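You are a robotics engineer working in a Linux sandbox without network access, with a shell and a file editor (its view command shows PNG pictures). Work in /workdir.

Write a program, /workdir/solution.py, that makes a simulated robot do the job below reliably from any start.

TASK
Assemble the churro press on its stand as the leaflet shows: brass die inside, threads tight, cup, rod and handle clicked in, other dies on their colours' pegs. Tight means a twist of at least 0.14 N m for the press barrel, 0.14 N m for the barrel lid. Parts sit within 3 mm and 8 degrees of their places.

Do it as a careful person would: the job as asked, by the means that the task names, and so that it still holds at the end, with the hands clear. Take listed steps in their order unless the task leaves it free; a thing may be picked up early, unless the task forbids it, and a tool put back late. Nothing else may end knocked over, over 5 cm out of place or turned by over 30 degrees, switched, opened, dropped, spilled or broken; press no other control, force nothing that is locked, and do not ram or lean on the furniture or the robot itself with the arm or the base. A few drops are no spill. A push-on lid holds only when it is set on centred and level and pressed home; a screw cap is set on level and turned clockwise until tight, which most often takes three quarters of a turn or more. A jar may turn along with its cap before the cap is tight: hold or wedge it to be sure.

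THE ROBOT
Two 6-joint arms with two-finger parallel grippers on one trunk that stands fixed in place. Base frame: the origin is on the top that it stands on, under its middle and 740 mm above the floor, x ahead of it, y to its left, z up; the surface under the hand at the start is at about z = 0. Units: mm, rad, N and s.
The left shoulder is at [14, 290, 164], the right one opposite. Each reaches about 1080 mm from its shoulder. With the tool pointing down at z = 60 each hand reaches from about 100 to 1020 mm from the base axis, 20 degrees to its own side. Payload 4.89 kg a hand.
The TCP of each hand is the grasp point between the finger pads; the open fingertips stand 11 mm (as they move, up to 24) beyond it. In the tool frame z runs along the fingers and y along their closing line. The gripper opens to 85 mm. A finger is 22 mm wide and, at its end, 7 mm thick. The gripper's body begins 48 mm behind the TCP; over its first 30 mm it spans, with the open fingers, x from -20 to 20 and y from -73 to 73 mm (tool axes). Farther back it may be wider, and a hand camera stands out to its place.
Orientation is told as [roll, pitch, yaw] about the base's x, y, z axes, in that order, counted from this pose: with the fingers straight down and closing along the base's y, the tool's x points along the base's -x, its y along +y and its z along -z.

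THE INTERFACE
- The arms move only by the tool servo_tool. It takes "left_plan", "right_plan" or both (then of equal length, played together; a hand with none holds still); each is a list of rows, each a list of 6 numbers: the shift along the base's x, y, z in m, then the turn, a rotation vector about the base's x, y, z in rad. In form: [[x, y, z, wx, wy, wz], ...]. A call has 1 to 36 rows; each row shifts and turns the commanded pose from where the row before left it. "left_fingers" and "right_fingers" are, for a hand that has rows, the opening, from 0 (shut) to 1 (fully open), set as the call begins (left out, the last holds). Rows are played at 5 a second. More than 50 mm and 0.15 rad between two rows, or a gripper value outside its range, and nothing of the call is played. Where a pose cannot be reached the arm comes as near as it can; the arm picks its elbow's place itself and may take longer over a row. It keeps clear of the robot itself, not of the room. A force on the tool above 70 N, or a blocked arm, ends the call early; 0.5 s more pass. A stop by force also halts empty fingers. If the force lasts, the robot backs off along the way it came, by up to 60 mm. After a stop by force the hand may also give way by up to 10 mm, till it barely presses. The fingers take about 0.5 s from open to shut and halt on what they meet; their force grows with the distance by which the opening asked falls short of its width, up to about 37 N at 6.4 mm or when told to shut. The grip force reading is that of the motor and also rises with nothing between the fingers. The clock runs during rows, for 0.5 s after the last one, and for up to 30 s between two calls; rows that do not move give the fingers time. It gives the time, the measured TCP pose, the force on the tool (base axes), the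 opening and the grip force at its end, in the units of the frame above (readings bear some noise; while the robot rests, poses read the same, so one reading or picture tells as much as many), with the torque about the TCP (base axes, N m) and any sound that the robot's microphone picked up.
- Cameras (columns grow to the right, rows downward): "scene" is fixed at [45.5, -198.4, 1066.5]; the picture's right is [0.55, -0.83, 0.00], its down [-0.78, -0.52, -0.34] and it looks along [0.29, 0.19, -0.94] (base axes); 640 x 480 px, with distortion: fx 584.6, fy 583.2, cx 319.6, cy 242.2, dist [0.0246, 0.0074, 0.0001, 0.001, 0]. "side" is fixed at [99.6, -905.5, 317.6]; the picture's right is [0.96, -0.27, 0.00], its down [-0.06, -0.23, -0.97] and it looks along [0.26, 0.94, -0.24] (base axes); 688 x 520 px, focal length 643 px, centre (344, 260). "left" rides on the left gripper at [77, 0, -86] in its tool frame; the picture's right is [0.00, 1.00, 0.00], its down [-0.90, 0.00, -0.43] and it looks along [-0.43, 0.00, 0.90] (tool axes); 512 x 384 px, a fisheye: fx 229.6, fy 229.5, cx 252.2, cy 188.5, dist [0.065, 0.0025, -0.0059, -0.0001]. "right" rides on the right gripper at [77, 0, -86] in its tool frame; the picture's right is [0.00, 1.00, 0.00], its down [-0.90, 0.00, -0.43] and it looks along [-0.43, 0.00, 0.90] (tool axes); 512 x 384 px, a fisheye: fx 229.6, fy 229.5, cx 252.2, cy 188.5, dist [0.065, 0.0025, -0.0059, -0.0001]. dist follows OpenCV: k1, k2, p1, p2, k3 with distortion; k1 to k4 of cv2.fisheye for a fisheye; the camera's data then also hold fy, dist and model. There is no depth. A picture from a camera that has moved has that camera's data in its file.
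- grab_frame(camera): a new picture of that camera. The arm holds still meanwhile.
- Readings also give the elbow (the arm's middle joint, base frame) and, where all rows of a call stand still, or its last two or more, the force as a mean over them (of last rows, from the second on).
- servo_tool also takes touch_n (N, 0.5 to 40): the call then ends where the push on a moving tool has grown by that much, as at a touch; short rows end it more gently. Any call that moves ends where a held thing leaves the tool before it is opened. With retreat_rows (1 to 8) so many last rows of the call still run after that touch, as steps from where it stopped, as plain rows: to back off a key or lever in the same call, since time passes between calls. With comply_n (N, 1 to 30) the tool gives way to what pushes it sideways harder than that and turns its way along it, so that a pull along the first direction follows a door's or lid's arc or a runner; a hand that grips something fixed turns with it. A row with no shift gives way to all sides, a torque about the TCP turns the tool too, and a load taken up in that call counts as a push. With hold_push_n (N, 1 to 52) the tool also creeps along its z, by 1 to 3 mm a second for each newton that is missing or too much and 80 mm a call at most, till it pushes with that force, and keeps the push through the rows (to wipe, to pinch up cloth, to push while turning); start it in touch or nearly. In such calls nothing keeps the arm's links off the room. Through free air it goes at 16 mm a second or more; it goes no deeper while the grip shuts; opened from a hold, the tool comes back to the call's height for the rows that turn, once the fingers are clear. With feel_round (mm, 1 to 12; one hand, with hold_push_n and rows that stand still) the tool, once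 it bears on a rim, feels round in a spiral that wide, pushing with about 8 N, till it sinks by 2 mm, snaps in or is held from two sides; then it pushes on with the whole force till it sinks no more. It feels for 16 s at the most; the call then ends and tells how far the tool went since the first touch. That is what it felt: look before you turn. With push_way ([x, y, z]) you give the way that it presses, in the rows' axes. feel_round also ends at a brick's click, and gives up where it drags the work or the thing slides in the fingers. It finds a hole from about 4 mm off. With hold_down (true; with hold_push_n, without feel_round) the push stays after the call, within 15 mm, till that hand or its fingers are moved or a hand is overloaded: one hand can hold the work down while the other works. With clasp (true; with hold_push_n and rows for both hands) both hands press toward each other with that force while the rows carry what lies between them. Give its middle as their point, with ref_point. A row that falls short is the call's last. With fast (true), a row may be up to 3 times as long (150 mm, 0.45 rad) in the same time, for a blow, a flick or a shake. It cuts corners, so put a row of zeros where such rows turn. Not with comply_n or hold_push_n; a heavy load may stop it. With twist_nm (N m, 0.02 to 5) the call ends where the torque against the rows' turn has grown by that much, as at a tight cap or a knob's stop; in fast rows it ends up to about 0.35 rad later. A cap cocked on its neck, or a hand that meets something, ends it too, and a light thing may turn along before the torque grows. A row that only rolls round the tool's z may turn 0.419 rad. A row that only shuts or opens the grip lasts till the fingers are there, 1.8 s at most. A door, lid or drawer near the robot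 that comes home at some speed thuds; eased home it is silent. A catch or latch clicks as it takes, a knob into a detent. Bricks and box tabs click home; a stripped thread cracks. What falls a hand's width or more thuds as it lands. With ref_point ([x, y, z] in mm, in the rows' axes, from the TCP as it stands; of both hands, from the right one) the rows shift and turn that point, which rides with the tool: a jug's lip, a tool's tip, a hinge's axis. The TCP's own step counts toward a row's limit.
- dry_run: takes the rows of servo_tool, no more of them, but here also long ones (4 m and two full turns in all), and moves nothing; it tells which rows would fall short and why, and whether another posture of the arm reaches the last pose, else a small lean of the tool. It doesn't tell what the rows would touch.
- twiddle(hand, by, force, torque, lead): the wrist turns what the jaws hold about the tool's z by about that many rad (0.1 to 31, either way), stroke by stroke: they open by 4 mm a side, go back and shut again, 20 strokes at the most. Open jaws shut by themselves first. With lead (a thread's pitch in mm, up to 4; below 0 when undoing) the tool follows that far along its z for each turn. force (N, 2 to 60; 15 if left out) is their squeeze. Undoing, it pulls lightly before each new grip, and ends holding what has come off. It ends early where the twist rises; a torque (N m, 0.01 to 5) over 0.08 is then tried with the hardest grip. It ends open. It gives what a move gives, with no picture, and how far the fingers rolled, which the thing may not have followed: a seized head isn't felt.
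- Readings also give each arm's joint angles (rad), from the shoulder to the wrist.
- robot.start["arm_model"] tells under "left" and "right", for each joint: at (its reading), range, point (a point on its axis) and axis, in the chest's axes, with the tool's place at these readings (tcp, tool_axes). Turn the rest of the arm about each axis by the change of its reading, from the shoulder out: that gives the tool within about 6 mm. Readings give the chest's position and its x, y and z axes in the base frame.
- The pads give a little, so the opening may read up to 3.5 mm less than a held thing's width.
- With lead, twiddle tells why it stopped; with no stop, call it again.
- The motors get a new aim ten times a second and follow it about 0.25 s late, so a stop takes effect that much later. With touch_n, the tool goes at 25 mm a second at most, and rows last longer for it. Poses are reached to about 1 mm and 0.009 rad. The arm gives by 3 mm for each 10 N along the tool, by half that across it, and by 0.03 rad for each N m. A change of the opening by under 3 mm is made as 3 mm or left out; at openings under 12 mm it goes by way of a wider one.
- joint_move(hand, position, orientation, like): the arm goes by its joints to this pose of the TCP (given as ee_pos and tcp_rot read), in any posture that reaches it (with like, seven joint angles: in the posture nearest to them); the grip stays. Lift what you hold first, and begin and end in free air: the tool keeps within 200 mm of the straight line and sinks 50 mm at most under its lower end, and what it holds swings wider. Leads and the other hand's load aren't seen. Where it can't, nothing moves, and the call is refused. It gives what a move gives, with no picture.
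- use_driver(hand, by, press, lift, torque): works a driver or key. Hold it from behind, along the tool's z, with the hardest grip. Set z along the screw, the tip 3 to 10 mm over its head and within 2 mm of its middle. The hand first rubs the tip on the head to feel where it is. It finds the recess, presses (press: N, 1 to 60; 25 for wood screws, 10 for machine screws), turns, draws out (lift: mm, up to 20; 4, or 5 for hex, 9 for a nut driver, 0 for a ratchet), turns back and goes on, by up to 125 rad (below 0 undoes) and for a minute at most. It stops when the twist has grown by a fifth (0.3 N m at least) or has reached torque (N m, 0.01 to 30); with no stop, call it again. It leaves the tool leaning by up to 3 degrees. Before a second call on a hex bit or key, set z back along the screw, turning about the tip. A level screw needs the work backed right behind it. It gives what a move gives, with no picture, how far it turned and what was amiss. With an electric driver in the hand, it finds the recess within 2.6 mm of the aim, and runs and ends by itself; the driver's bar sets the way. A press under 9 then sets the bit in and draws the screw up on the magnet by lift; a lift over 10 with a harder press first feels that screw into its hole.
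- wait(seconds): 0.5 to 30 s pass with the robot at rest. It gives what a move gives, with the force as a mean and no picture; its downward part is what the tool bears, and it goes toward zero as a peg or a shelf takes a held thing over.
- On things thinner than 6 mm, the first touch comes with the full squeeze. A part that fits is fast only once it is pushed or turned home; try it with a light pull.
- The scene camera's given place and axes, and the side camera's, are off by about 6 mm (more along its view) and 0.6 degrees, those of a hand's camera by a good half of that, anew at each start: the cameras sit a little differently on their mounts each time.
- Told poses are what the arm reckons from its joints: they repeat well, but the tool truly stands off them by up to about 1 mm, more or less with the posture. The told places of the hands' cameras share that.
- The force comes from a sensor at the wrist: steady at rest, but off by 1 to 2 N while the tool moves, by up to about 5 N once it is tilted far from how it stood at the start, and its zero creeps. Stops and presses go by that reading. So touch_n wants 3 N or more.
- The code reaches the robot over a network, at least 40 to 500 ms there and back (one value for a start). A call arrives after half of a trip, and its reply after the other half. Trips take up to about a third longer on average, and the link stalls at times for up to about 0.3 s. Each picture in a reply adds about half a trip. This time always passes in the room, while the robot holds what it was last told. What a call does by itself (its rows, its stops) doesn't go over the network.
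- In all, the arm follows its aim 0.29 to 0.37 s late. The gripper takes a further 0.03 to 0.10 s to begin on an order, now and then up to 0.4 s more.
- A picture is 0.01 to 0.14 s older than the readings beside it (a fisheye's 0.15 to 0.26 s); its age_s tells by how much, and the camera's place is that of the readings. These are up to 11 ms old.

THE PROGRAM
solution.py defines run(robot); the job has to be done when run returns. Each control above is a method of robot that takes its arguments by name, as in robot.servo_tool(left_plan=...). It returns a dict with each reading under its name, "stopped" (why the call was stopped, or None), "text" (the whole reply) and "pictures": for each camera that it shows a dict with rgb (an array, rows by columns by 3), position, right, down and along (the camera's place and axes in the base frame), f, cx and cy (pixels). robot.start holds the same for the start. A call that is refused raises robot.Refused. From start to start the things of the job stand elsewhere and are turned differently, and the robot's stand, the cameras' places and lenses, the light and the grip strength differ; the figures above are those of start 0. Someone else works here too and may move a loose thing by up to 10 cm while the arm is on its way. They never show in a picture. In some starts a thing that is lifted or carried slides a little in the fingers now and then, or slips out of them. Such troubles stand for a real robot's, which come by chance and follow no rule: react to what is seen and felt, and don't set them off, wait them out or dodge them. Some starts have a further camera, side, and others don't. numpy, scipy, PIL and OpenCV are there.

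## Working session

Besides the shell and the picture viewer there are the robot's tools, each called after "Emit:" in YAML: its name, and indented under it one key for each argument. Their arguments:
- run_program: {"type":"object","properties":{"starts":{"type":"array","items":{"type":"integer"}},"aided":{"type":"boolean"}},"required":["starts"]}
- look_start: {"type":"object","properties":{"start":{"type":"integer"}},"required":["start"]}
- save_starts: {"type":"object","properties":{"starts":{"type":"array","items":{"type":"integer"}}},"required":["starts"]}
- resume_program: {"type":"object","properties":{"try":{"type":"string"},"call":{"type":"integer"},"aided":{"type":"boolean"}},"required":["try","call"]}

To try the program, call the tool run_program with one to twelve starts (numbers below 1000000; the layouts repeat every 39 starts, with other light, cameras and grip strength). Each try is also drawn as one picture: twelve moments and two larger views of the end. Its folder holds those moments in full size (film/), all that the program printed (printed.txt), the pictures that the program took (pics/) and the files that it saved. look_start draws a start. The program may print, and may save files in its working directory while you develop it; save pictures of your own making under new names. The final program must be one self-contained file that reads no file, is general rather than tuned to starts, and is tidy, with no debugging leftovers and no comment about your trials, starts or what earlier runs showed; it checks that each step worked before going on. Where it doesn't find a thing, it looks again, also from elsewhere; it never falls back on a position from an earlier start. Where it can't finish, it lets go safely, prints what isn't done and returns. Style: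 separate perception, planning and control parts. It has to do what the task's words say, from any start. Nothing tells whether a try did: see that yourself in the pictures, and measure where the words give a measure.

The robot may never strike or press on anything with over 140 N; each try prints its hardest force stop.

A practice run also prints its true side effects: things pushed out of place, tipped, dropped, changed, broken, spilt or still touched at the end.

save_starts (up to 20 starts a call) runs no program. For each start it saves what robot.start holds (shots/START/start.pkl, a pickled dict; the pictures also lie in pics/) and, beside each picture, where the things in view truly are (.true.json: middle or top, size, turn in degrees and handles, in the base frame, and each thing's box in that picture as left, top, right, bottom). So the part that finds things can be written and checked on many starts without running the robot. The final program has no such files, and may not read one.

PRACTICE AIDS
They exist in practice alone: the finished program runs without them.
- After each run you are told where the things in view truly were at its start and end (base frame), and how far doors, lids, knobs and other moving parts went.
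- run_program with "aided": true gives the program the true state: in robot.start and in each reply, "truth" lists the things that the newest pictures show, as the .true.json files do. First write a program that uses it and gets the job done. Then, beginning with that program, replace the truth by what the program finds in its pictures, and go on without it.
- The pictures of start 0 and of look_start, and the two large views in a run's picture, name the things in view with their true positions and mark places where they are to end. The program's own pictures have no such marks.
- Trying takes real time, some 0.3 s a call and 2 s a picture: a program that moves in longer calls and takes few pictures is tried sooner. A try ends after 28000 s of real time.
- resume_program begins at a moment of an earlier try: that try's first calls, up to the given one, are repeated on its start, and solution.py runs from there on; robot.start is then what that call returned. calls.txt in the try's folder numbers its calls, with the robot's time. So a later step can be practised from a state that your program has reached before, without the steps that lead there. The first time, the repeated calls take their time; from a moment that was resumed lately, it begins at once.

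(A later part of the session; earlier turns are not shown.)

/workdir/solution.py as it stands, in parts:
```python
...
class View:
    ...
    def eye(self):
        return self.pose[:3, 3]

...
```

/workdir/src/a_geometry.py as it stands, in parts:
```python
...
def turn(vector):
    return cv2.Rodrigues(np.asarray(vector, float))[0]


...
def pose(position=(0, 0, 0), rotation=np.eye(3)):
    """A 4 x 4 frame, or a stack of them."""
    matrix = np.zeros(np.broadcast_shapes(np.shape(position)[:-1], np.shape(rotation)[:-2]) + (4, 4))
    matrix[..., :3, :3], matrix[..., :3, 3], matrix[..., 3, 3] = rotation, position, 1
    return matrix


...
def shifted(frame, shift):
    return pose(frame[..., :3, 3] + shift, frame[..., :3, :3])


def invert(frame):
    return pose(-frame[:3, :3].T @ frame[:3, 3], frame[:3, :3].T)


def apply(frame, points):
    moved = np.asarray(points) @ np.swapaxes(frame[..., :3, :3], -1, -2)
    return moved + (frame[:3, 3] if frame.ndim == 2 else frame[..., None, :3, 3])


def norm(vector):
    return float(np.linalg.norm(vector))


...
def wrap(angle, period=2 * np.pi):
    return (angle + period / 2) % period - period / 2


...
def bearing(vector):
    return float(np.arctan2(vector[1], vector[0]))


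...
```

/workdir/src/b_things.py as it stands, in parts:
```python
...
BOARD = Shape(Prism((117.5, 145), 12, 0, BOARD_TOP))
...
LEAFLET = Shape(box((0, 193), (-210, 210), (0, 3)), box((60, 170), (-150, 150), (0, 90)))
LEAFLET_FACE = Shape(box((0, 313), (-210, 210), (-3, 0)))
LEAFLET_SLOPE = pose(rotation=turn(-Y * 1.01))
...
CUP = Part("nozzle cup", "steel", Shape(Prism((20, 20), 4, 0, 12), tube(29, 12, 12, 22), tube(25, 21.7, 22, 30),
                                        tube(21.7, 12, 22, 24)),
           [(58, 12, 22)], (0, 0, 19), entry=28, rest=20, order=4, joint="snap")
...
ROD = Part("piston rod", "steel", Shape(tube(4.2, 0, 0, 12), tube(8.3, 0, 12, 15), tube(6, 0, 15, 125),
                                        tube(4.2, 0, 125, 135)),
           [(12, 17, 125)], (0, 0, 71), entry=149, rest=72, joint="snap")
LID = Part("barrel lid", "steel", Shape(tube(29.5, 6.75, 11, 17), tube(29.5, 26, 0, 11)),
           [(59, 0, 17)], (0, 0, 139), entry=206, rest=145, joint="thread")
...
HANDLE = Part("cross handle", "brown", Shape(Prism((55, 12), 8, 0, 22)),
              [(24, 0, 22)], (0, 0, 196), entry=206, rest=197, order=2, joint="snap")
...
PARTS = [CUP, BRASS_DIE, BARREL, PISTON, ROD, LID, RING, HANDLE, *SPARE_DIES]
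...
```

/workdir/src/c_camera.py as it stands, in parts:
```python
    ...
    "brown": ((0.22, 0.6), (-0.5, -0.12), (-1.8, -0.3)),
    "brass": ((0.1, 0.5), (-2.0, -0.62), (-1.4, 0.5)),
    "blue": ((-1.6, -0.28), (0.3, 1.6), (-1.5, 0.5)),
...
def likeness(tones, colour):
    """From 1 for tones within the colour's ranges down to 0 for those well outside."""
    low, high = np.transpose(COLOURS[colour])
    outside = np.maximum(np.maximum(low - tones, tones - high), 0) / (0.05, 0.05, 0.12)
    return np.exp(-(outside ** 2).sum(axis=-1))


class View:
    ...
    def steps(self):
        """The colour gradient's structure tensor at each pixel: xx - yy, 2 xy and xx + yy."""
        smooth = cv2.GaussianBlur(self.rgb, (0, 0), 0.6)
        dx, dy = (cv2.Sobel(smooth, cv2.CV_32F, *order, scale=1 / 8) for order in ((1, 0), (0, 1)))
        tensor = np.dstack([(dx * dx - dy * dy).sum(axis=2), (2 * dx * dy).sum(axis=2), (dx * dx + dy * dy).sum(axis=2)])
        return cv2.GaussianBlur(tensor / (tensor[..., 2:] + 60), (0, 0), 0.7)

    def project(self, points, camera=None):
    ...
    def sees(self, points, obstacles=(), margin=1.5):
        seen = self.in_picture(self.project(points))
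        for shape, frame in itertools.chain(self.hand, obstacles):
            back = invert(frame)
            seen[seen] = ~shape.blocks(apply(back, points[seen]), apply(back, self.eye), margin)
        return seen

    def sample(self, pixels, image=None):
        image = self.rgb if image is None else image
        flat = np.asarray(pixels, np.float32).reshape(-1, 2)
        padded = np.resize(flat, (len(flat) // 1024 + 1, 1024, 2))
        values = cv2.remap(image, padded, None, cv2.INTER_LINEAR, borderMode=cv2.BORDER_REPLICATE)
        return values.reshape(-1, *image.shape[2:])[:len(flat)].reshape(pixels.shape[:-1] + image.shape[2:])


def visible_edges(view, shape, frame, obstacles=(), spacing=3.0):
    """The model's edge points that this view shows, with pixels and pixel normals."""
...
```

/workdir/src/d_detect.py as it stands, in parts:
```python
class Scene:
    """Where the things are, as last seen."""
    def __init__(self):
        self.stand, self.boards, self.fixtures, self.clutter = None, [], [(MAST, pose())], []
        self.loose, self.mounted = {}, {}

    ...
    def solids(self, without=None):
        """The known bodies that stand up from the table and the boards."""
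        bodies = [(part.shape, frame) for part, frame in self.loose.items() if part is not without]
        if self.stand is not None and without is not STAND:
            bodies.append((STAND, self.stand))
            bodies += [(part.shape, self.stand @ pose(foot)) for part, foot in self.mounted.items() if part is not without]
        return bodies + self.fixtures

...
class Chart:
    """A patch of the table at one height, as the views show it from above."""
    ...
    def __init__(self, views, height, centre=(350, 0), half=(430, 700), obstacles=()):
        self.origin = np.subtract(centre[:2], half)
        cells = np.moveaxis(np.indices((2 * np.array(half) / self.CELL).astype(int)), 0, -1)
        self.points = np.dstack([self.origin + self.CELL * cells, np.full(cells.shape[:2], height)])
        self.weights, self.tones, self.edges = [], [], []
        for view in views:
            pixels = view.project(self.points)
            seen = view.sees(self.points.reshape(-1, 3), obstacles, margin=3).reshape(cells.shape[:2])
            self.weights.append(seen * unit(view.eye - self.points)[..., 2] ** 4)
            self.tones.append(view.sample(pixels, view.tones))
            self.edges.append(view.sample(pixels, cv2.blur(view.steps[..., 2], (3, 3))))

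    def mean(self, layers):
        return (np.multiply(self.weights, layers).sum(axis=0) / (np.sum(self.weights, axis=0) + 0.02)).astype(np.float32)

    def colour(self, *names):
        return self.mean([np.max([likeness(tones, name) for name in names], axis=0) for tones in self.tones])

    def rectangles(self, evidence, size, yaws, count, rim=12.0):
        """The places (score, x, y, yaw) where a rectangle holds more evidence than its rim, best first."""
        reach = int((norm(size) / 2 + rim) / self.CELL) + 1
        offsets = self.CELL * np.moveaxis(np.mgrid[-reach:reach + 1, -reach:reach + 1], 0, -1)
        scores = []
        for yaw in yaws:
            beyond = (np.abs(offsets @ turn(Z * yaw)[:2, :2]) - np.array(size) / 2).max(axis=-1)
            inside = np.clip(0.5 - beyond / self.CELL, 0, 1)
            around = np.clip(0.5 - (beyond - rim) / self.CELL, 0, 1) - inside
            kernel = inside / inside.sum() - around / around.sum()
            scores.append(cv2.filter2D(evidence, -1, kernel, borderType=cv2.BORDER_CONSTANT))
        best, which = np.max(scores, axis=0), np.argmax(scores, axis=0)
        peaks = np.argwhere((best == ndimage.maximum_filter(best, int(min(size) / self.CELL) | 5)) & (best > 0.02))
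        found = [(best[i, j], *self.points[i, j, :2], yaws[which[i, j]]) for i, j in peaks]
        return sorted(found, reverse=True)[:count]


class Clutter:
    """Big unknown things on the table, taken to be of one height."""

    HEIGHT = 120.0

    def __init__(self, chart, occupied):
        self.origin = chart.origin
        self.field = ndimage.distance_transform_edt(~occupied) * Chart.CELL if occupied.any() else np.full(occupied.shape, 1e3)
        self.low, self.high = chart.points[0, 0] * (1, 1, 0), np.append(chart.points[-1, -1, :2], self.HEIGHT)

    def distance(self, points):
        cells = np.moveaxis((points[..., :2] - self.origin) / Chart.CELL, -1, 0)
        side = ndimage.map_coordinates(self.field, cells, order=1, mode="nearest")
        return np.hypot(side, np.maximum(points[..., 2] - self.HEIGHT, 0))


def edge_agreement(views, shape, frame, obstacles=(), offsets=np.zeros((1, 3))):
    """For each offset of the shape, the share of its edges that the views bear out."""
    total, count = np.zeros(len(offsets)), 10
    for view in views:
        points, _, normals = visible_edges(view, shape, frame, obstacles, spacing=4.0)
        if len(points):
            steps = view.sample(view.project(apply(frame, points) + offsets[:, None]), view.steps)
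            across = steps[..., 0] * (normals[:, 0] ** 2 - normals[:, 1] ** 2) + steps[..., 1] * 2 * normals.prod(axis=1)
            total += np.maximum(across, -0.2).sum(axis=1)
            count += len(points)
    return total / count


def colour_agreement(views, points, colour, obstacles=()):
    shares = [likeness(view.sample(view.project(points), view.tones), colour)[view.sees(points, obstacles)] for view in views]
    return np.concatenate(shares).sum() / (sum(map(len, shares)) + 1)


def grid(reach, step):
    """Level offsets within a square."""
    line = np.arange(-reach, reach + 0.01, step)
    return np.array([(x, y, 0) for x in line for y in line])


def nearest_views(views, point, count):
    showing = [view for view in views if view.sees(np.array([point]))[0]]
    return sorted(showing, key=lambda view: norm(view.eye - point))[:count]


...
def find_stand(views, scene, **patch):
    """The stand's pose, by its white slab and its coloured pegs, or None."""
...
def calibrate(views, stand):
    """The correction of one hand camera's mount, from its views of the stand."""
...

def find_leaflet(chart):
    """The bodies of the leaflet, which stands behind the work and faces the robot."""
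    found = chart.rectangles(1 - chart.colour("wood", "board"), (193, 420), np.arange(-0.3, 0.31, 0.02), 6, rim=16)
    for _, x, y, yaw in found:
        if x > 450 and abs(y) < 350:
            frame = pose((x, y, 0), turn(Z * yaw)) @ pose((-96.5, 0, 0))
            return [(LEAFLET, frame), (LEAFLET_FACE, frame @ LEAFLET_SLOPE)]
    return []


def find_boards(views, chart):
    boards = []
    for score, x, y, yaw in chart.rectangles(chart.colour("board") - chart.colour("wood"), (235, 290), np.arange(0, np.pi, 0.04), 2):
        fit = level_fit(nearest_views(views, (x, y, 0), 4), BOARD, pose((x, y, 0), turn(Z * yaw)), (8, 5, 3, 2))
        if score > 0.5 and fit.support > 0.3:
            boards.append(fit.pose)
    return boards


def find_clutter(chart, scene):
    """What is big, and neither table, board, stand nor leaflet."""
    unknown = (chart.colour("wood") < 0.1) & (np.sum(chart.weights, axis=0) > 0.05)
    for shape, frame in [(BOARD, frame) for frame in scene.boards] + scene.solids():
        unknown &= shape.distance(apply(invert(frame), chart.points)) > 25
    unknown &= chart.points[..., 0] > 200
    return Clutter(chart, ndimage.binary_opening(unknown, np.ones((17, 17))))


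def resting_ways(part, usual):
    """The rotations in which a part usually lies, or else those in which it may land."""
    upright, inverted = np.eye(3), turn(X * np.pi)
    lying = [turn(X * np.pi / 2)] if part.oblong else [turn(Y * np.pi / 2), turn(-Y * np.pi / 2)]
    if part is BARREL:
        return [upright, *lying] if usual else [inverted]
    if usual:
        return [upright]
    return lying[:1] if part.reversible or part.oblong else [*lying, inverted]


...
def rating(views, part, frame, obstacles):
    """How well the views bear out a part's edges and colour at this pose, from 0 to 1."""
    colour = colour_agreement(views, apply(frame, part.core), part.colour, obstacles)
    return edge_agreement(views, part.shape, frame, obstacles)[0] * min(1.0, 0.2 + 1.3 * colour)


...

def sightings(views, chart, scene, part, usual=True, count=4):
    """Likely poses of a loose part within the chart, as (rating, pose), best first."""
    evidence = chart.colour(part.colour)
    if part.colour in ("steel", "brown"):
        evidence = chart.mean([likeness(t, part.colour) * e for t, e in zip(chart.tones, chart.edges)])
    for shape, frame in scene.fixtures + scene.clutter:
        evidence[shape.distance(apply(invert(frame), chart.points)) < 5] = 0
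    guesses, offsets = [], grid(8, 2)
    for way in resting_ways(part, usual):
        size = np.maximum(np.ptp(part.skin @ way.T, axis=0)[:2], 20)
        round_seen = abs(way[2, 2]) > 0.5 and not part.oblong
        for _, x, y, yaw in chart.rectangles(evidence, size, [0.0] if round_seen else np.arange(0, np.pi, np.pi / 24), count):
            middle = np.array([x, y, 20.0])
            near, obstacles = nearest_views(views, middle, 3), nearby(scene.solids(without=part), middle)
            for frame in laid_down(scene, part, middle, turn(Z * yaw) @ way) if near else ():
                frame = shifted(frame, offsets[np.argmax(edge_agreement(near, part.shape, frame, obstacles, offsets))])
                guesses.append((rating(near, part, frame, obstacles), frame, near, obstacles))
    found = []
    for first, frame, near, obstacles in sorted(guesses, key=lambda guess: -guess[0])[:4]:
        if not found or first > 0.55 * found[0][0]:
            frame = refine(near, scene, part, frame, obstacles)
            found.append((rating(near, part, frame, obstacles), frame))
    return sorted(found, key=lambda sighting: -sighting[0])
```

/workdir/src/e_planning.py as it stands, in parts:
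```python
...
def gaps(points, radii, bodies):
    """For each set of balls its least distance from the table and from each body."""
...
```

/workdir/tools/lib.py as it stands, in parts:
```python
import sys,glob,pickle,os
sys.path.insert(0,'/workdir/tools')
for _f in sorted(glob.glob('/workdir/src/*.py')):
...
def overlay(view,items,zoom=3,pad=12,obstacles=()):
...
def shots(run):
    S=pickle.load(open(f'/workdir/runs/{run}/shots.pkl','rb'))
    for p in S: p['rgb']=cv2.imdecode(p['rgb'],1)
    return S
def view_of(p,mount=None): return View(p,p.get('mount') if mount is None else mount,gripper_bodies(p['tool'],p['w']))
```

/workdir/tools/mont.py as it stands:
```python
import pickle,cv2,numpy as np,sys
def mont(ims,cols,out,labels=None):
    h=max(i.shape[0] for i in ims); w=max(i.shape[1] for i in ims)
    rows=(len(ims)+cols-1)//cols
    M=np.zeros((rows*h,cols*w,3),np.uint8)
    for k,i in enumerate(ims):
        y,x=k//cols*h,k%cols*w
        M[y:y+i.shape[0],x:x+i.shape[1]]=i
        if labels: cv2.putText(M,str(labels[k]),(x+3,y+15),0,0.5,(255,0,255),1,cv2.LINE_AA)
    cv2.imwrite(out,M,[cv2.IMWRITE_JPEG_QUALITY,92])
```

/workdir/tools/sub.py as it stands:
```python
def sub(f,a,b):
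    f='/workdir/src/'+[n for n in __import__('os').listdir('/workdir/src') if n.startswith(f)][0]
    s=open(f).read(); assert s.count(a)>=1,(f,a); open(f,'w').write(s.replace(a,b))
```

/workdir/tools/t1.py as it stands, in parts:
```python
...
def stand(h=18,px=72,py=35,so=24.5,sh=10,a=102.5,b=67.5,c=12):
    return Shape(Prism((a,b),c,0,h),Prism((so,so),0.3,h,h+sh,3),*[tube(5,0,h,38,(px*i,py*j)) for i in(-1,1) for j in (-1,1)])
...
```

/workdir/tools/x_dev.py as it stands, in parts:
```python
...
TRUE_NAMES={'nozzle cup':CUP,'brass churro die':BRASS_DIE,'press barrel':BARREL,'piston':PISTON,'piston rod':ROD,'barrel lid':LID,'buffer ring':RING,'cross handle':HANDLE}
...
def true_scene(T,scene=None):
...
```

View /workdir/view/a.jpg

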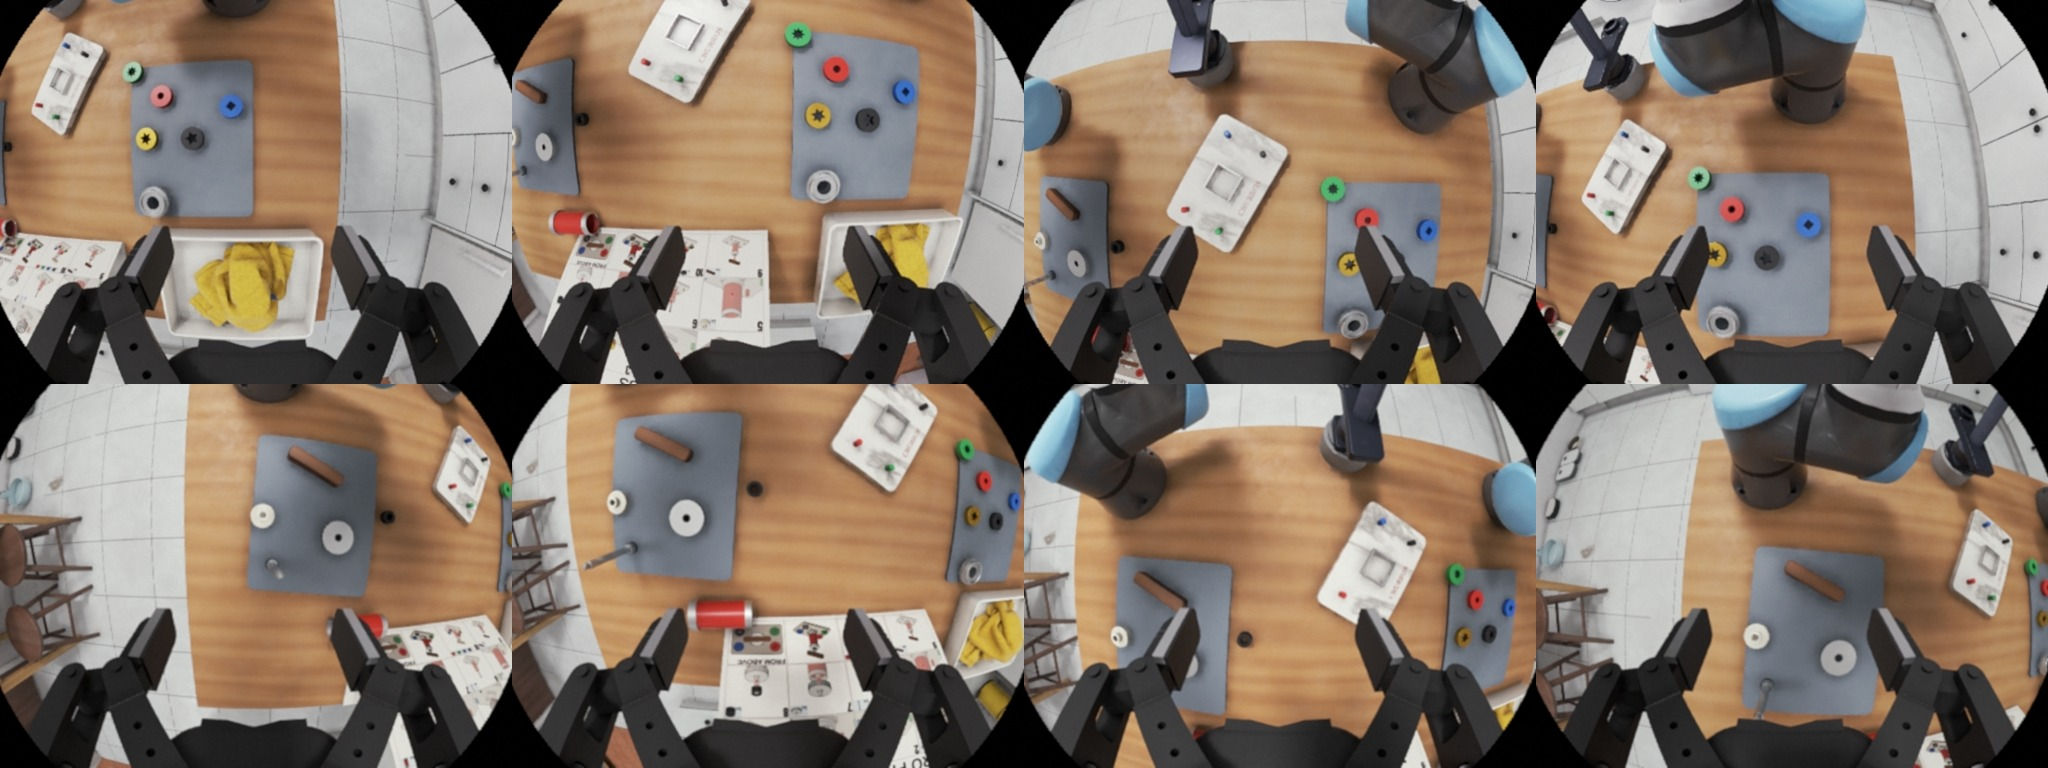

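```bash
cd /workdir; mkdir -p old; cp -r src old/src_ctx2; cat > /tmp/e.py <<'E'
import sys; sys.path.insert(0,'/workdir/tools')
from sub import sub
s=open('/workdir/src/d_detect.py').read()
a=s.index('class Clutter:'); b=s.index('def edge_agreement')
s=s[:a]+'''class Area:
    """Cells of a chart, as a body of one height."""

    def __init__(self, chart, cells, height):
        self.origin, self.height = chart.origin, height
        self.field = ndimage.distance_transform_edt(~cells) * Chart.CELL if cells.any() else np.full(cells.shape, 1e3)
        self.low, self.high = chart.points[0, 0] * (1, 1, 0), np.append(chart.points[-1, -1, :2], height)

    def distance(self, points):
        cells = np.moveaxis((points[..., :2] - self.origin) / Chart.CELL, -1, 0)
        side = ndimage.map_coordinates(self.field, cells, order=1, mode="nearest")
        return np.hypot(side, np.maximum(points[..., 2] - self.height, 0))


'''+s[b:]
a=s.index('def find_leaflet'); b=s.index('def find_boards')
s=s[:a]+'''def find_leaflet(views, chart):
    """The bodies of the leaflet, which stands behind the work with its lower edge towards the robot."""
    best = (0.1, None)
    offsets = np.array([(x, y, 0) for x in range(-12, 13, 2) for y in range(-60, 61, 2)], float)
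    for _, x, y, yaw in chart.rectangles(1 - chart.colour("wood", "board"), (32, 420), np.arange(-0.3, 0.31, 0.02), 12):
        if x > 400 and abs(y) < 300:
            frame = pose((x, y, 0), turn(Z * yaw)) @ pose(-16 * X)
            agreement = edge_agreement(views, LEAFLET_FACE, frame @ LEAFLET_SLOPE, offsets=offsets)
            best = max(best, (agreement.max(), shifted(frame, offsets[agreement.argmax()])), key=lambda pair: pair[0])
    return [] if best[1] is None else [(LEAFLET, best[1]), (LEAFLET_FACE, best[1] @ LEAFLET_SLOPE)]


def find_table(chart):
    """The cells of the chart that lie on the table top."""
    wooden = ndimage.binary_opening(chart.colour("wood") > 0.5, np.ones((5, 5)))
    labels = ndimage.label(wooden)[0]
    cells = np.argwhere(labels == np.bincount(labels[wooden], minlength=1).argmax())
    return cv2.fillConvexPoly(np.zeros(wooden.shape, np.uint8), cv2.convexHull(cells[:, ::-1].astype(np.int32)), 1) > 0


'''+s[b:]
a=s.index('def find_clutter'); b=s.index('def resting_ways')
s=s[:a]+'''def find_clutter(chart, scene, table):
    """What is big, and neither table, board, stand nor leaflet."""
    unknown = (chart.colour("wood", "board") < 0.4) & (chart.points[..., 0] > 250)
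    for shape, frame in [(BOARD, frame) for frame in scene.boards] + scene.solids():
        unknown &= shape.distance(apply(invert(frame), chart.points)) > 8
    filled = ndimage.binary_fill_holes(ndimage.binary_closing(ndimage.binary_opening(unknown & table), iterations=2))
    return Area(chart, ndimage.binary_dilation(ndimage.binary_opening(filled, np.ones((21, 21))), iterations=3), 115)


'''+s[b:]
open('/workdir/src/d_detect.py','w').write(s)
sub('d_','''    for shape, frame in scene.fixtures + scene.clutter:
        evidence[shape.distance(apply(invert(frame), chart.points)) < 5] = 0
''','''    taken = scene.solids(without=part) if usual else scene.fixtures
    evidence[chart.covered([*taken, *scene.clutter, (scene.beyond, pose())])] = 0
''')
sub('d_','''    def rectangles(self''','''    def covered(self, bodies):
        """The cells at which one of the bodies stands."""
        return gaps(self.points[:, :, None] * (1, 1, 0) + 14 * Z, 0.0, bodies)[..., 1:].min(axis=-1) < 3

    def rectangles(self''')
sub('d_','''        self.loose, self.mounted = {}, {}''','''        self.loose, self.mounted, self.beyond = {}, {}, None''')
open('/workdir/src/d_detect.py','a').write('''

def find_parts(views, scene, parts, **patch):
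    """Enters in the scene those of the parts that the views show, the clearest first."""
    chart = Chart(views, 16, obstacles=scene.fixtures, **patch)
    for part in parts:
        scene.loose.pop(part, None)
    for usual, least in ((True, 0.45), (True, 0.25), (False, 0.3)):
        found = [(*sighting, part) for part in parts if part not in scene.loose
                 for sighting in sightings(views, chart, scene, part, usual)]
        for score, frame, part in sorted(found, key=lambda sighting: -sighting[0]):
            room = gaps(apply(frame, part.core), 0.0, scene.solids())[1:].min()
            if score > least and part not in scene.loose and room > -1.5:
                scene.loose[part] = frame
                scene.ratings[part] = score
''')
sub('d_','self.beyond = {}, {}, None','self.beyond = {}, {}, None\n        self.ratings = {}')
E
python3 /tmp/e.py
cat > tools/t_survey.py <<'E'
exec(open('/workdir/tools/lib.py').read())
def prepare(run):
    S=shots(run); T=[p for p in S if p['tag'].startswith('cal')][-1]['truth']; ts=true_scene(T); sc=Scene()
    P=[p for p in S if p['tag'] in('survey','calhigh')]; V=[view_of(p,np.eye(4)) for p in P]
    SV=[v for v,p in zip(V,P) if p['tag']=='survey']
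    t=time.time(); sc.stand=find_stand(SV,sc); out=f"{run} stand {(sc.stand-ts.stand)[:2,3]} {np.degrees(wrap(bearing(sc.stand[:3,0])-bearing(ts.stand[:3,0]))):.1f} {time.time()-t:.1f}s"
    M={}
    for side in('left','right'): M[side],f=calibrate([v for v,p in zip(V,P) if p['side']==side],sc.stand)
    sc.stand=f.pose
    t=time.time(); ch=Chart(SV,0); lf=find_leaflet(SV,ch); sc.fixtures+=lf; sc.boards=find_boards(SV,ch); table=find_table(ch); sc.beyond=Area(ch,~table,20); sc.clutter=[(find_clutter(ch,sc,table),pose())]
    out+=f" leaflet {(lf[0][1]-ts.fixtures[1][1])[:2,3]} {np.degrees(wrap(bearing(lf[0][1][:3,0])-bearing(ts.fixtures[1][1][:3,0]))):.1f} boards "+' '.join(f"{min(norm((b-q)[:2,3]) for q in ts.boards):.1f}" for b in sc.boards)+f' {time.time()-t:.1f}s'
    print(out); return S,T,sc,SV,M,ch,ts
if __name__=='__main__':
  ims=[]
  for run in sys.argv[1:]:
    S,T,sc,SV,M,ch,ts=prepare(run)
    im=(255*np.dstack([ch.colour('board')+.4*(sc.beyond.field==0),.5*(sc.clutter[0][0].field==0),ch.colour('wood')]).clip(0,1)).astype(np.uint8)
    for s,f in ts.clutter+ts.fixtures[1:2]: im[np.abs(s.distance(apply(invert(f),ch.points+Z*1.5))-2)<2]=255
    ims.append(im[::-1,::-1])
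    t=time.time(); out=[]; find_parts(SV,sc,PARTS)
    for k,tr in T.items():
        part=TRUE_NAMES.get(k)
        if part: out.append(f"{short(part)} {sc.ratings[part]:.2f} {err(part,sc.loose[part],tr)}" if part in sc.loose else k+' NONE')
    print('   ',' | '.join(out),f'{time.time()-t:.1f}s',flush=True)
  mont([cv2.resize(i,None,fx=2,fy=2) for i in ims],2,'view/a.jpg')
E
cat >> tools/x_dev.py <<'E'
def short(part): return part.name.split()[0 if 'die' in part.name else -1]
def err(part,F,t):
    c=apply(F,part.shape.middle); tilt=np.degrees(np.arccos(np.clip(F[2,2],-1,1)))
    s=f"{norm((c-t['centre'])[:2]):.1f}/{c[2]-t['centre'][2]:.1f}/t{tilt-t['tilt']:.0f}"
    return s
E
python3 tools/t_survey.py 017_start1 017_start3 017_start4 017_start6
```

```text
017_start1 stand [ 1.67 -1.68] 0.5 1.4s leaflet [1.49 0.36] 0.1 boards 0.6 0.6 1.5s
    red 0.69 0.5/0.0/t0 | green 0.67 0.6/0.0/t0 | blue 0.72 0.9/0.0/t0 | black 0.62 0.4/0.0/t0 | brass 0.72 0.7/0.0/t0 | piston 0.53 0.4/0.0/t0 | ring 0.50 1.0/-1.3/t-5 | cup 0.60 0.9/0.0/t0 | barrel 0.53 1.0/-2.9/t1 | rod 0.38 963.5/-69.4/t87 | lid 0.77 0.8/2.9/t4 | handle 0.61 0.8/0.0/t0 7.4s
017_start3 stand [-3.72  0.69] -0.3 1.6s leaflet [151.49   2.68] -1.0 boards 0.7 0.5 1.7s
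    red 0.73 0.6/0.0/t0 | green 0.68 0.7/0.0/t0 | blue 0.73 0.7/0.0/t0 | black 0.61 0.8/0.0/t0 | brass 0.72 0.8/0.0/t0 | piston 0.53 0.7/0.0/t0 | ring 0.63 0.5/0.0/t0 | nozzle cup NONE | barrel 0.29 4.7/2.7/t3 | rod 0.38 1.4/-0.5/t0 | lid 0.62 576.1/5.2/t7 | handle 0.65 0.9/0.0/t0 8.3s
017_start4 stand [-1.27 -2.08] -0.4 1.6s leaflet [-0.5 -0. ] 0.0 boards 0.4 0.9 1.8s
    red 0.68 0.8/0.0/t0 | green 0.69 0.4/0.0/t0 | blue 0.71 0.5/0.0/t0 | black 0.60 1.2/0.0/t0 | brass 0.63 1.0/0.1/t-3 | piston 0.56 0.6/2.6/t-6 | ring 0.52 1.2/0.0/t0 | cup 0.39 2.6/0.0/t180 | barrel 0.55 0.7/0.8/t0 | rod 0.33 2.3/-0.5/t0 | lid 0.68 592.6/3.2/t1 | handle 0.36 545.8/-6.3/t88 8.9s
017_start6 stand [-1.75  3.6 ] 0.1 1.5s leaflet [ 2.45 -1.27] 0.3 boards 0.4 1.7 1.5s
    red 0.63 0.2/0.0/t0 | green 0.70 0.7/0.0/t0 | blue 0.70 0.6/0.0/t0 | black 0.64 0.7/0.0/t0 | brass 0.60 0.8/0.0/t0 | piston 0.55 0.5/0.0/t0 | ring 0.64 1.2/0.0/t0 | cup 0.33 1.6/0.0/t180 | barrel 0.56 2.1/-0.3/t2 | rod 0.37 0.3/-0.5/t0 | lid 0.67 664.7/4.0/t-13 | handle 0.42 625.1/-6.6/t90 8.6s
```

View /workdir/view/a.jpg

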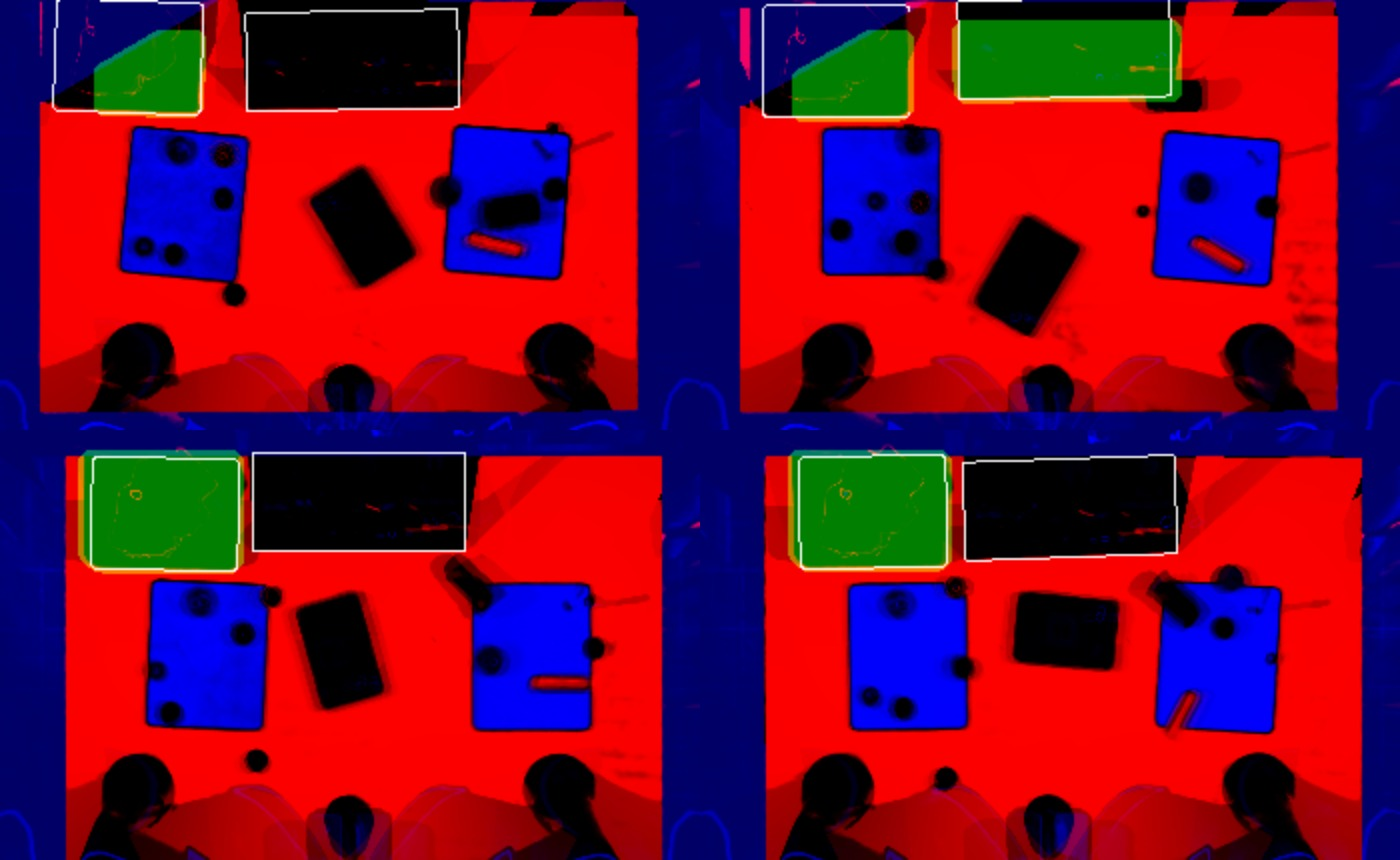

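```bash
cd /workdir; cat > /tmp/t.py <<'E'
exec(open('/workdir/tools/t_survey.py').read().split("if __name__")[0])
ims=[]
for run in ['017_start1','017_start3','017_start4','017_start6']:
    S,T,sc,SV,M,ch,ts=prepare(run)
    for part in (CUP,LID,ROD,HANDLE):
        F=ts.loose[part]; near=nearest_views(SV,F[:3,3],3)
        c2=Chart(SV,16,centre=F[:3,3],half=(80,80))
        f=sightings(SV,c2,sc,part)
        if f and norm(apply(f[0][1],part.shape.middle)-apply(F,part.shape.middle))<12: F=f[0][1]
        pts=apply(F,part.core)
        print(run,part.name,[round(s,2) for s,_ in f],'edge',edge_agreement(near,part.shape,F),'col %.2f'%colour_agreement(near,pts,part.colour),[np.median(v.sample(v.project(pts),v.tones),axis=0) for v in near])
        if part in(CUP,LID):
            for v in near: ims.append(overlay(v,[(part.shape,F)],zoom=200)*0+cv2.resize(overlay(v,[(part.shape,F)],zoom=200),None,fx=1,fy=1))
mont(ims,6,'view/a.jpg')
E
python3 /tmp/t.py
```

```text
017_start1 stand [ 1.67 -1.68] 0.5 1.8s leaflet [1.49 0.36] 0.1 boards 0.6 0.6 1.7s
017_start1 nozzle cup [np.float64(0.6)] edge [0.6] col 0.87 [array([ 0.02, -0.  ,  0.15], dtype=float32), array([ 0.03, -0.  ,  0.28], dtype=float32), array([0.02, 0.01, 0.18], dtype=float32)]
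017_start1 barrel lid [np.float64(0.77), np.float64(0.76), np.float64(0.75)] edge [0.77] col 0.97 [array([0.02, 0.01, 0.39], dtype=float32), array([ 0.01, -0.01,  0.34], dtype=float32), array([0.02, 0.  , 0.2 ], dtype=float32)]
017_start1 piston rod [np.float64(0.35), np.float64(0.16)] edge [0.35] col 0.91 [array([ 0.  ,  0.02, -0.21], dtype=float32), array([ 0.02,  0.  , -0.18], dtype=float32), array([ 0.03,  0.02, -0.2 ], dtype=float32)]
017_start1 cross handle [np.float64(0.61)] edge [0.61] col 0.98 [array([ 0.38, -0.29, -0.56], dtype=float32), array([ 0.38, -0.28, -0.48], dtype=float32), array([ 0.33, -0.22, -0.35], dtype=float32)]
017_start3 stand [-3.72  0.69] -0.3 1.6s leaflet [151.49   2.68] -1.0 boards 0.7 0.5 1.6s
017_start3 nozzle cup [np.float64(0.58)] edge [0.58] col 0.88 [array([ 0.01, -0.01,  0.31], dtype=float32), array([ 0.01, -0.01,  0.22], dtype=float32), array([ 0.  , -0.01,  0.3 ], dtype=float32)]
017_start3 barrel lid [np.float64(0.25)] edge [0.83] col 0.99 [array([-0.02, -0.01,  0.43], dtype=float32), array([-0.01, -0.01,  0.32], dtype=float32), array([-0.02,  0.  ,  0.24], dtype=float32)]
017_start3 piston rod [np.float64(0.38)] edge [0.38] col 0.93 [array([-0.02,  0.02, -0.19], dtype=float32), array([-0.02,  0.02, -0.15], dtype=float32), array([ 0.03, -0.  , -0.26], dtype=float32)]
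017_start3 cross handle [np.float64(0.65)] edge [0.65] col 0.92 [array([ 0.34, -0.26, -0.5 ], dtype=float32), array([ 0.33, -0.23, -0.35], dtype=float32), array([ 0.31, -0.22, -0.44], dtype=float32)]
017_start4 stand [-1.27 -2.08] -0.4 1.5s leaflet [-0.5 -0. ] 0.0 boards 0.4 0.9 1.7s
017_start4 nozzle cup [np.float64(0.64)] edge [0.64] col 0.87 [array([-0.  ,  0.01,  0.37], dtype=float32), array([0.  , 0.  , 0.24], dtype=float32), array([-0.01,  0.01,  0.33], dtype=float32)]
017_start4 barrel lid [np.float64(0.81)] edge [0.81] col 0.96 [array([-0.  ,  0.  ,  0.31], dtype=float32), array([-0.01,  0.02,  0.4 ], dtype=float32), array([-0.01,  0.01,  0.24], dtype=float32)]
017_start4 piston rod [np.float64(0.33)] edge [0.33] col 0.88 [array([-0.04,  0.03, -0.15], dtype=float32), array([ 0.  , -0.02,  0.16], dtype=float32), array([-0.02,  0.03, -0.25], dtype=float32)]
017_start4 cross handle [np.float64(0.38)] edge [0.74] col 0.25 [array([ 0.32, -0.21, -0.06], dtype=float32), array([ 0.26, -0.17, -0.02], dtype=float32), array([ 0.34, -0.24, -0.17], dtype=float32)]
017_start6 stand [-1.75  3.6 ] 0.1 1.3s leaflet [ 2.45 -1.27] 0.3 boards 0.4 1.7 1.4s
017_start6 nozzle cup [np.float64(0.65)] edge [0.65] col 0.87 [array([-0.02, -0.  ,  0.34], dtype=float32), array([-0.01, -0.01,  0.18], dtype=float32), array([-0.02,  0.  ,  0.29], dtype=float32)]
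017_start6 barrel lid [np.float64(0.57), np.float64(0.56), np.float64(0.54)] edge [0.64] col 0.95 [array([ 0.02, -0.02,  0.08], dtype=float32), array([ 0.  , -0.02,  0.08], dtype=float32), array([-0.01,  0.01,  0.08], dtype=float32)]
017_start6 piston rod [np.float64(0.37)] edge [0.37] col 0.97 [array([-0.03,  0.02, -0.24], dtype=float32), array([ 0.01, -0.  , -0.18], dtype=float32), array([ 0.01, -0.01, -0.16], dtype=float32)]
017_start6 cross handle [np.float64(0.59), np.float64(0.59), np.float64(0.59), np.float64(0.36)] edge [0.59] col 0.93 [array([ 0.32, -0.27, -0.54], dtype=float32), array([ 0.37, -0.34, -0.61], dtype=float32), array([ 0.31, -0.2 , -0.38], dtype=float32)]
```

View /workdir/view/a.jpg

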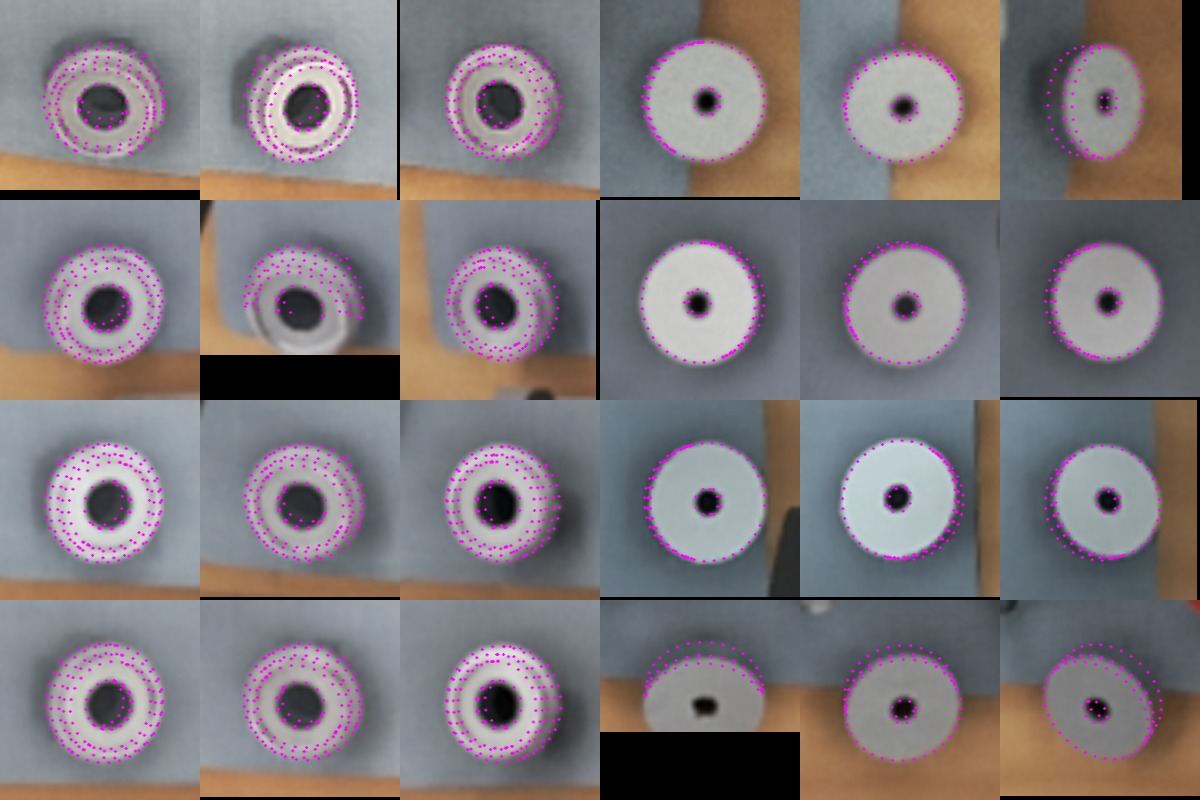

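```bash
cd /workdir; cat > /tmp/e.py <<'E'
import sys; sys.path.insert(0,'/workdir/tools')
from sub import sub
sub('c_','''    "brass":''','''    "glossy brown": ((0.27, 0.5), (-0.25, -0.1), (-0.5, 0.15)),
    "brass":''')
sub('c_','''    low, high = np.transpose(COLOURS[colour])
    outside = np.maximum(np.maximum(low - tones, tones - high), 0) / (0.05, 0.05, 0.12)
    return np.exp(-(outside ** 2).sum(axis=-1))''','''    shades = [np.transpose(ranges) for name, ranges in COLOURS.items() if name.endswith(colour)]
    outside = [np.maximum(np.maximum(low - tones, tones - high), 0) / (0.05, 0.05, 0.12) for low, high in shades]
    return np.exp(-np.square(outside).sum(axis=-1).min(axis=0))''')
sub('d_','''    evidence = chart.colour(part.colour)
    if part.colour in ("steel", "brown"):
        evidence = chart.mean([likeness(t, part.colour) * e for t, e in zip(chart.tones, chart.edges)])
''','''    evidence = chart.colour(part.colour)
''')
sub('d_','''            self.edges.append(view.sample(pixels, cv2.blur(view.steps[..., 2], (3, 3))))
''','')
sub('d_','self.weights, self.tones, self.edges = [], [], []','self.weights, self.tones = [], []')
sub('d_','''    return edge_agreement(views, part.shape, frame, obstacles)[0] * min(1.0, 0.2 + 1.3 * colour)''','''    plain = 1 - stray_edges(views, part, frame, obstacles)
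    return edge_agreement(views, part.shape, frame, obstacles)[0] * min(1.0, 0.2 + 1.3 * colour) * min(1.0, 0.3 + plain)''')
sub('d_','''def grid(reach''','''def stray_edges(views, part, frame, obstacles=()):
    """The share of a part's plain faces on which the views show edges."""
    strengths = [np.zeros(5)]
    for view in views:
        core, edges = apply(frame, part.core), visible_edges(view, part.shape, frame, spacing=1.5)[1]
        pixels = view.project(core[view.sees(core, obstacles)])
        if len(pixels) and len(edges):
            strengths.append(view.sample(pixels, view.steps)[cdist(pixels, edges).min(axis=1) > 2.5, 2])
    return np.concatenate(strengths).mean()


def grid(reach''')
sub('d_','''    return cv2.fillConvexPoly(np.zeros(wooden.shape, np.uint8), cv2.convexHull(cells[:, ::-1].astype(np.int32)), 1) > 0''','''    corners = cv2.boxPoints(cv2.minAreaRect(cells[:, ::-1].astype(np.float32)))
    return cv2.fillConvexPoly(np.zeros(wooden.shape, np.uint8), np.rint(corners).astype(np.int32), 1) > 0''')
sub('d_','''    offsets = np.array([(x, y, 0) for x in range(-12, 13, 2) for y in range(-60, 61, 2)], float)
    for _, x, y, yaw in chart.rectangles(1 - chart.colour("wood", "board"), (32, 420), np.arange(-0.3, 0.31, 0.02), 12):
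        if x > 400 and abs(y) < 300:
            frame = pose((x, y, 0), turn(Z * yaw)) @ pose(-16 * X)
            agreement = edge_agreement(views, LEAFLET_FACE, frame @ LEAFLET_SLOPE, offsets=offsets)
            best = max(best, (agreement.max(), shifted(frame, offsets[agreement.argmax()])), key=lambda pair: pair[0])
''','''    offsets = np.array([(x, y, 0) for x in range(-12, 13, 3) for y in range(-90, 91, 3)], float)
    paper = chart.colour("white", "steel") * (chart.points[..., 0] > 400) * (np.abs(chart.points[..., 1]) < 400)
    for _, x, y, yaw in chart.rectangles(paper, (32, 420), np.arange(-0.3, 0.31, 0.02), 6):
        frame = pose((x, y, 0), turn(Z * yaw)) @ pose(-16 * X)
        agreement = edge_agreement(views, LEAFLET_FACE, frame @ LEAFLET_SLOPE, offsets=offsets)
        best = max(best, (agreement.max(), shifted(frame, offsets[agreement.argmax()])), key=lambda pair: pair[0])
''')
sub('d_','usual=True, count=4):','usual=True, count=6):')
E
python3 /tmp/e.py; python3 tools/t_survey.py 017_start1 017_start3 017_start4 017_start6
```

```text
017_start1 stand [ 1.67 -1.68] 0.5 1.2s leaflet [ 0.49 -0.64] 0.1 boards 0.6 0.6 1.2s
    red 0.69 0.5/0.0/t0 | green 0.67 0.6/0.0/t0 | blue 0.72 0.9/0.0/t0 | black 0.62 0.4/0.0/t0 | brass 0.61 0.7/0.0/t0 | piston 0.53 0.4/0.0/t0 | ring 0.50 1.0/-1.3/t-5 | nozzle cup NONE | barrel 0.53 1.0/-2.9/t1 | rod 0.52 453.0/-67.4/t90 | lid 0.77 0.8/2.7/t4 | handle 0.61 0.8/0.0/t0 11.4s
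017_start3 stand [-3.72  0.69] -0.3 1.3s leaflet [ 2.49 -0.64] 0.1 boards 0.7 0.5 1.4s
    red 0.73 0.6/0.0/t0 | green 0.68 0.7/0.0/t0 | blue 0.73 0.7/0.0/t0 | black 0.61 0.8/0.0/t0 | brass 0.62 0.8/0.0/t0 | piston 0.53 0.7/0.0/t0 | ring 0.63 0.5/0.0/t0 | cup 0.27 11.7/4.1/t2 | barrel 0.42 1.3/0.6/t1 | rod 0.25 604.0/-8.5/t0 | lid 0.30 565.6/-9.9/t6 | handle 0.65 0.9/0.0/t0 9.6s
017_start4 stand [-1.27 -2.08] -0.4 1.2s leaflet [ 0.5 -0. ] 0.0 boards 0.4 0.9 1.7s
    red 0.68 0.8/0.0/t0 | green 0.69 0.4/0.0/t0 | blue 0.71 0.5/0.0/t0 | black 0.60 1.2/0.0/t0 | brass 0.57 2.8/1.4/t-16 | piston 0.56 0.6/2.6/t-6 | ring 0.52 1.2/0.0/t0 | cup 0.32 593.3/0.0/t0 | barrel 0.55 0.7/0.8/t0 | rod 0.51 479.5/-68.8/t90 | lid 0.81 1.1/-0.5/t0 | handle 0.74 1.3/0.0/t0 10.8s
017_start6 stand [-1.75  3.6 ] 0.1 1.4s leaflet [ 2.45 -0.27] 0.3 boards 0.4 1.7 1.7s
    red 0.63 0.2/0.0/t0 | green 0.69 0.7/0.0/t0 | blue 0.70 0.6/0.0/t0 | black 0.64 0.7/0.0/t0 | brass 0.51 0.8/0.0/t0 | piston 0.55 0.5/0.0/t0 | ring 0.64 1.2/0.0/t0 | cup 0.64 0.4/0.3/t9 | barrel 0.56 2.1/-0.3/t2 | rod 0.47 271.9/-67.1/t89 | lid 0.57 1.5/1.2/t5 | handle 0.59 0.4/0.0/t0 9.0s
```

```bash
cd /workdir; cat > /tmp/t.py <<'E'
exec(open('/workdir/tools/t_survey.py').read().split("if __name__")[0])
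ims=[]
for run in ['017_start1','017_start3','017_start4','017_start6']:
    S,T,sc,SV,M,ch,ts=prepare(run)
    c=Chart(SV,16,obstacles=sc.fixtures)
    e=c.colour('steel'); b=c.colour('brown'); cov=c.covered([*sc.solids(),*sc.clutter,(sc.beyond,pose())])
    im=(255*np.dstack([cov*.4,e,b])).astype(np.uint8)
    e[cov]=0
    print([np.round(r,2).tolist() for r in c.rectangles(e,(58,58),[0.],6)],ts.loose[CUP][:2,3],ts.loose[LID][:2,3])
    ims.append(im[::-1,::-1])
mont([cv2.resize(i,None,fx=2,fy=2) for i in ims],2,'view/a.jpg')
E
python3 /tmp/t.py
```

```text
017_start1 stand [ 1.67 -1.68] 0.5 1.2s leaflet [ 0.49 -0.64] 0.1 boards 0.6 0.6 1.5s
[[0.59, 392.0, -192.0, 0.0], [0.42, 396.0, -408.0, 0.0], [0.35, 488.0, 408.0, 0.0], [0.34, 248.0, 252.0, 0.0], [0.33, 252.0, -396.0, 0.0], [0.33, -20.0, -516.0, 0.0]] [470. 339.] [ 392. -194.]
017_start3 stand [-3.72  0.69] -0.3 1.0s leaflet [ 2.49 -0.64] 0.1 boards 0.7 0.5 1.4s
[[0.44, 364.0, -428.0, 0.0], [0.42, 324.0, 244.0, 0.0], [0.41, 240.0, -416.0, 0.0], [0.38, 488.0, 424.0, 0.0], [0.37, 260.0, 324.0, 0.0], [0.37, 492.0, 248.0, 0.0]] [489. 270.] [ 399. -299.]
017_start4 stand [-1.27 -2.08] -0.4 1.1s leaflet [ 0.5 -0. ] 0.0 boards 0.4 0.9 1.4s
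[[0.44, 316.0, -276.0, 0.0], [0.38, 208.0, 200.0, 0.0], [0.37, 336.0, -480.0, 0.0], [0.36, 232.0, -452.0, 0.0], [0.32, 444.0, 368.0, 0.0], [0.32, 440.0, 204.0, 0.0]] [429. 299.] [ 319. -284.]
017_start6 stand [-1.75  3.6 ] 0.1 1.1s leaflet [ 2.45 -0.27] 0.3 boards 0.4 1.7 1.5s
[[0.56, 472.0, -360.0, 0.0], [0.37, 208.0, 368.0, 0.0], [0.33, 380.0, -348.0, 0.0], [0.32, 212.0, 192.0, 0.0], [0.31, 548.0, 168.0, 0.0], [0.3, 440.0, 300.0, 0.0]] [425. 302.] [ 472. -361.]
```

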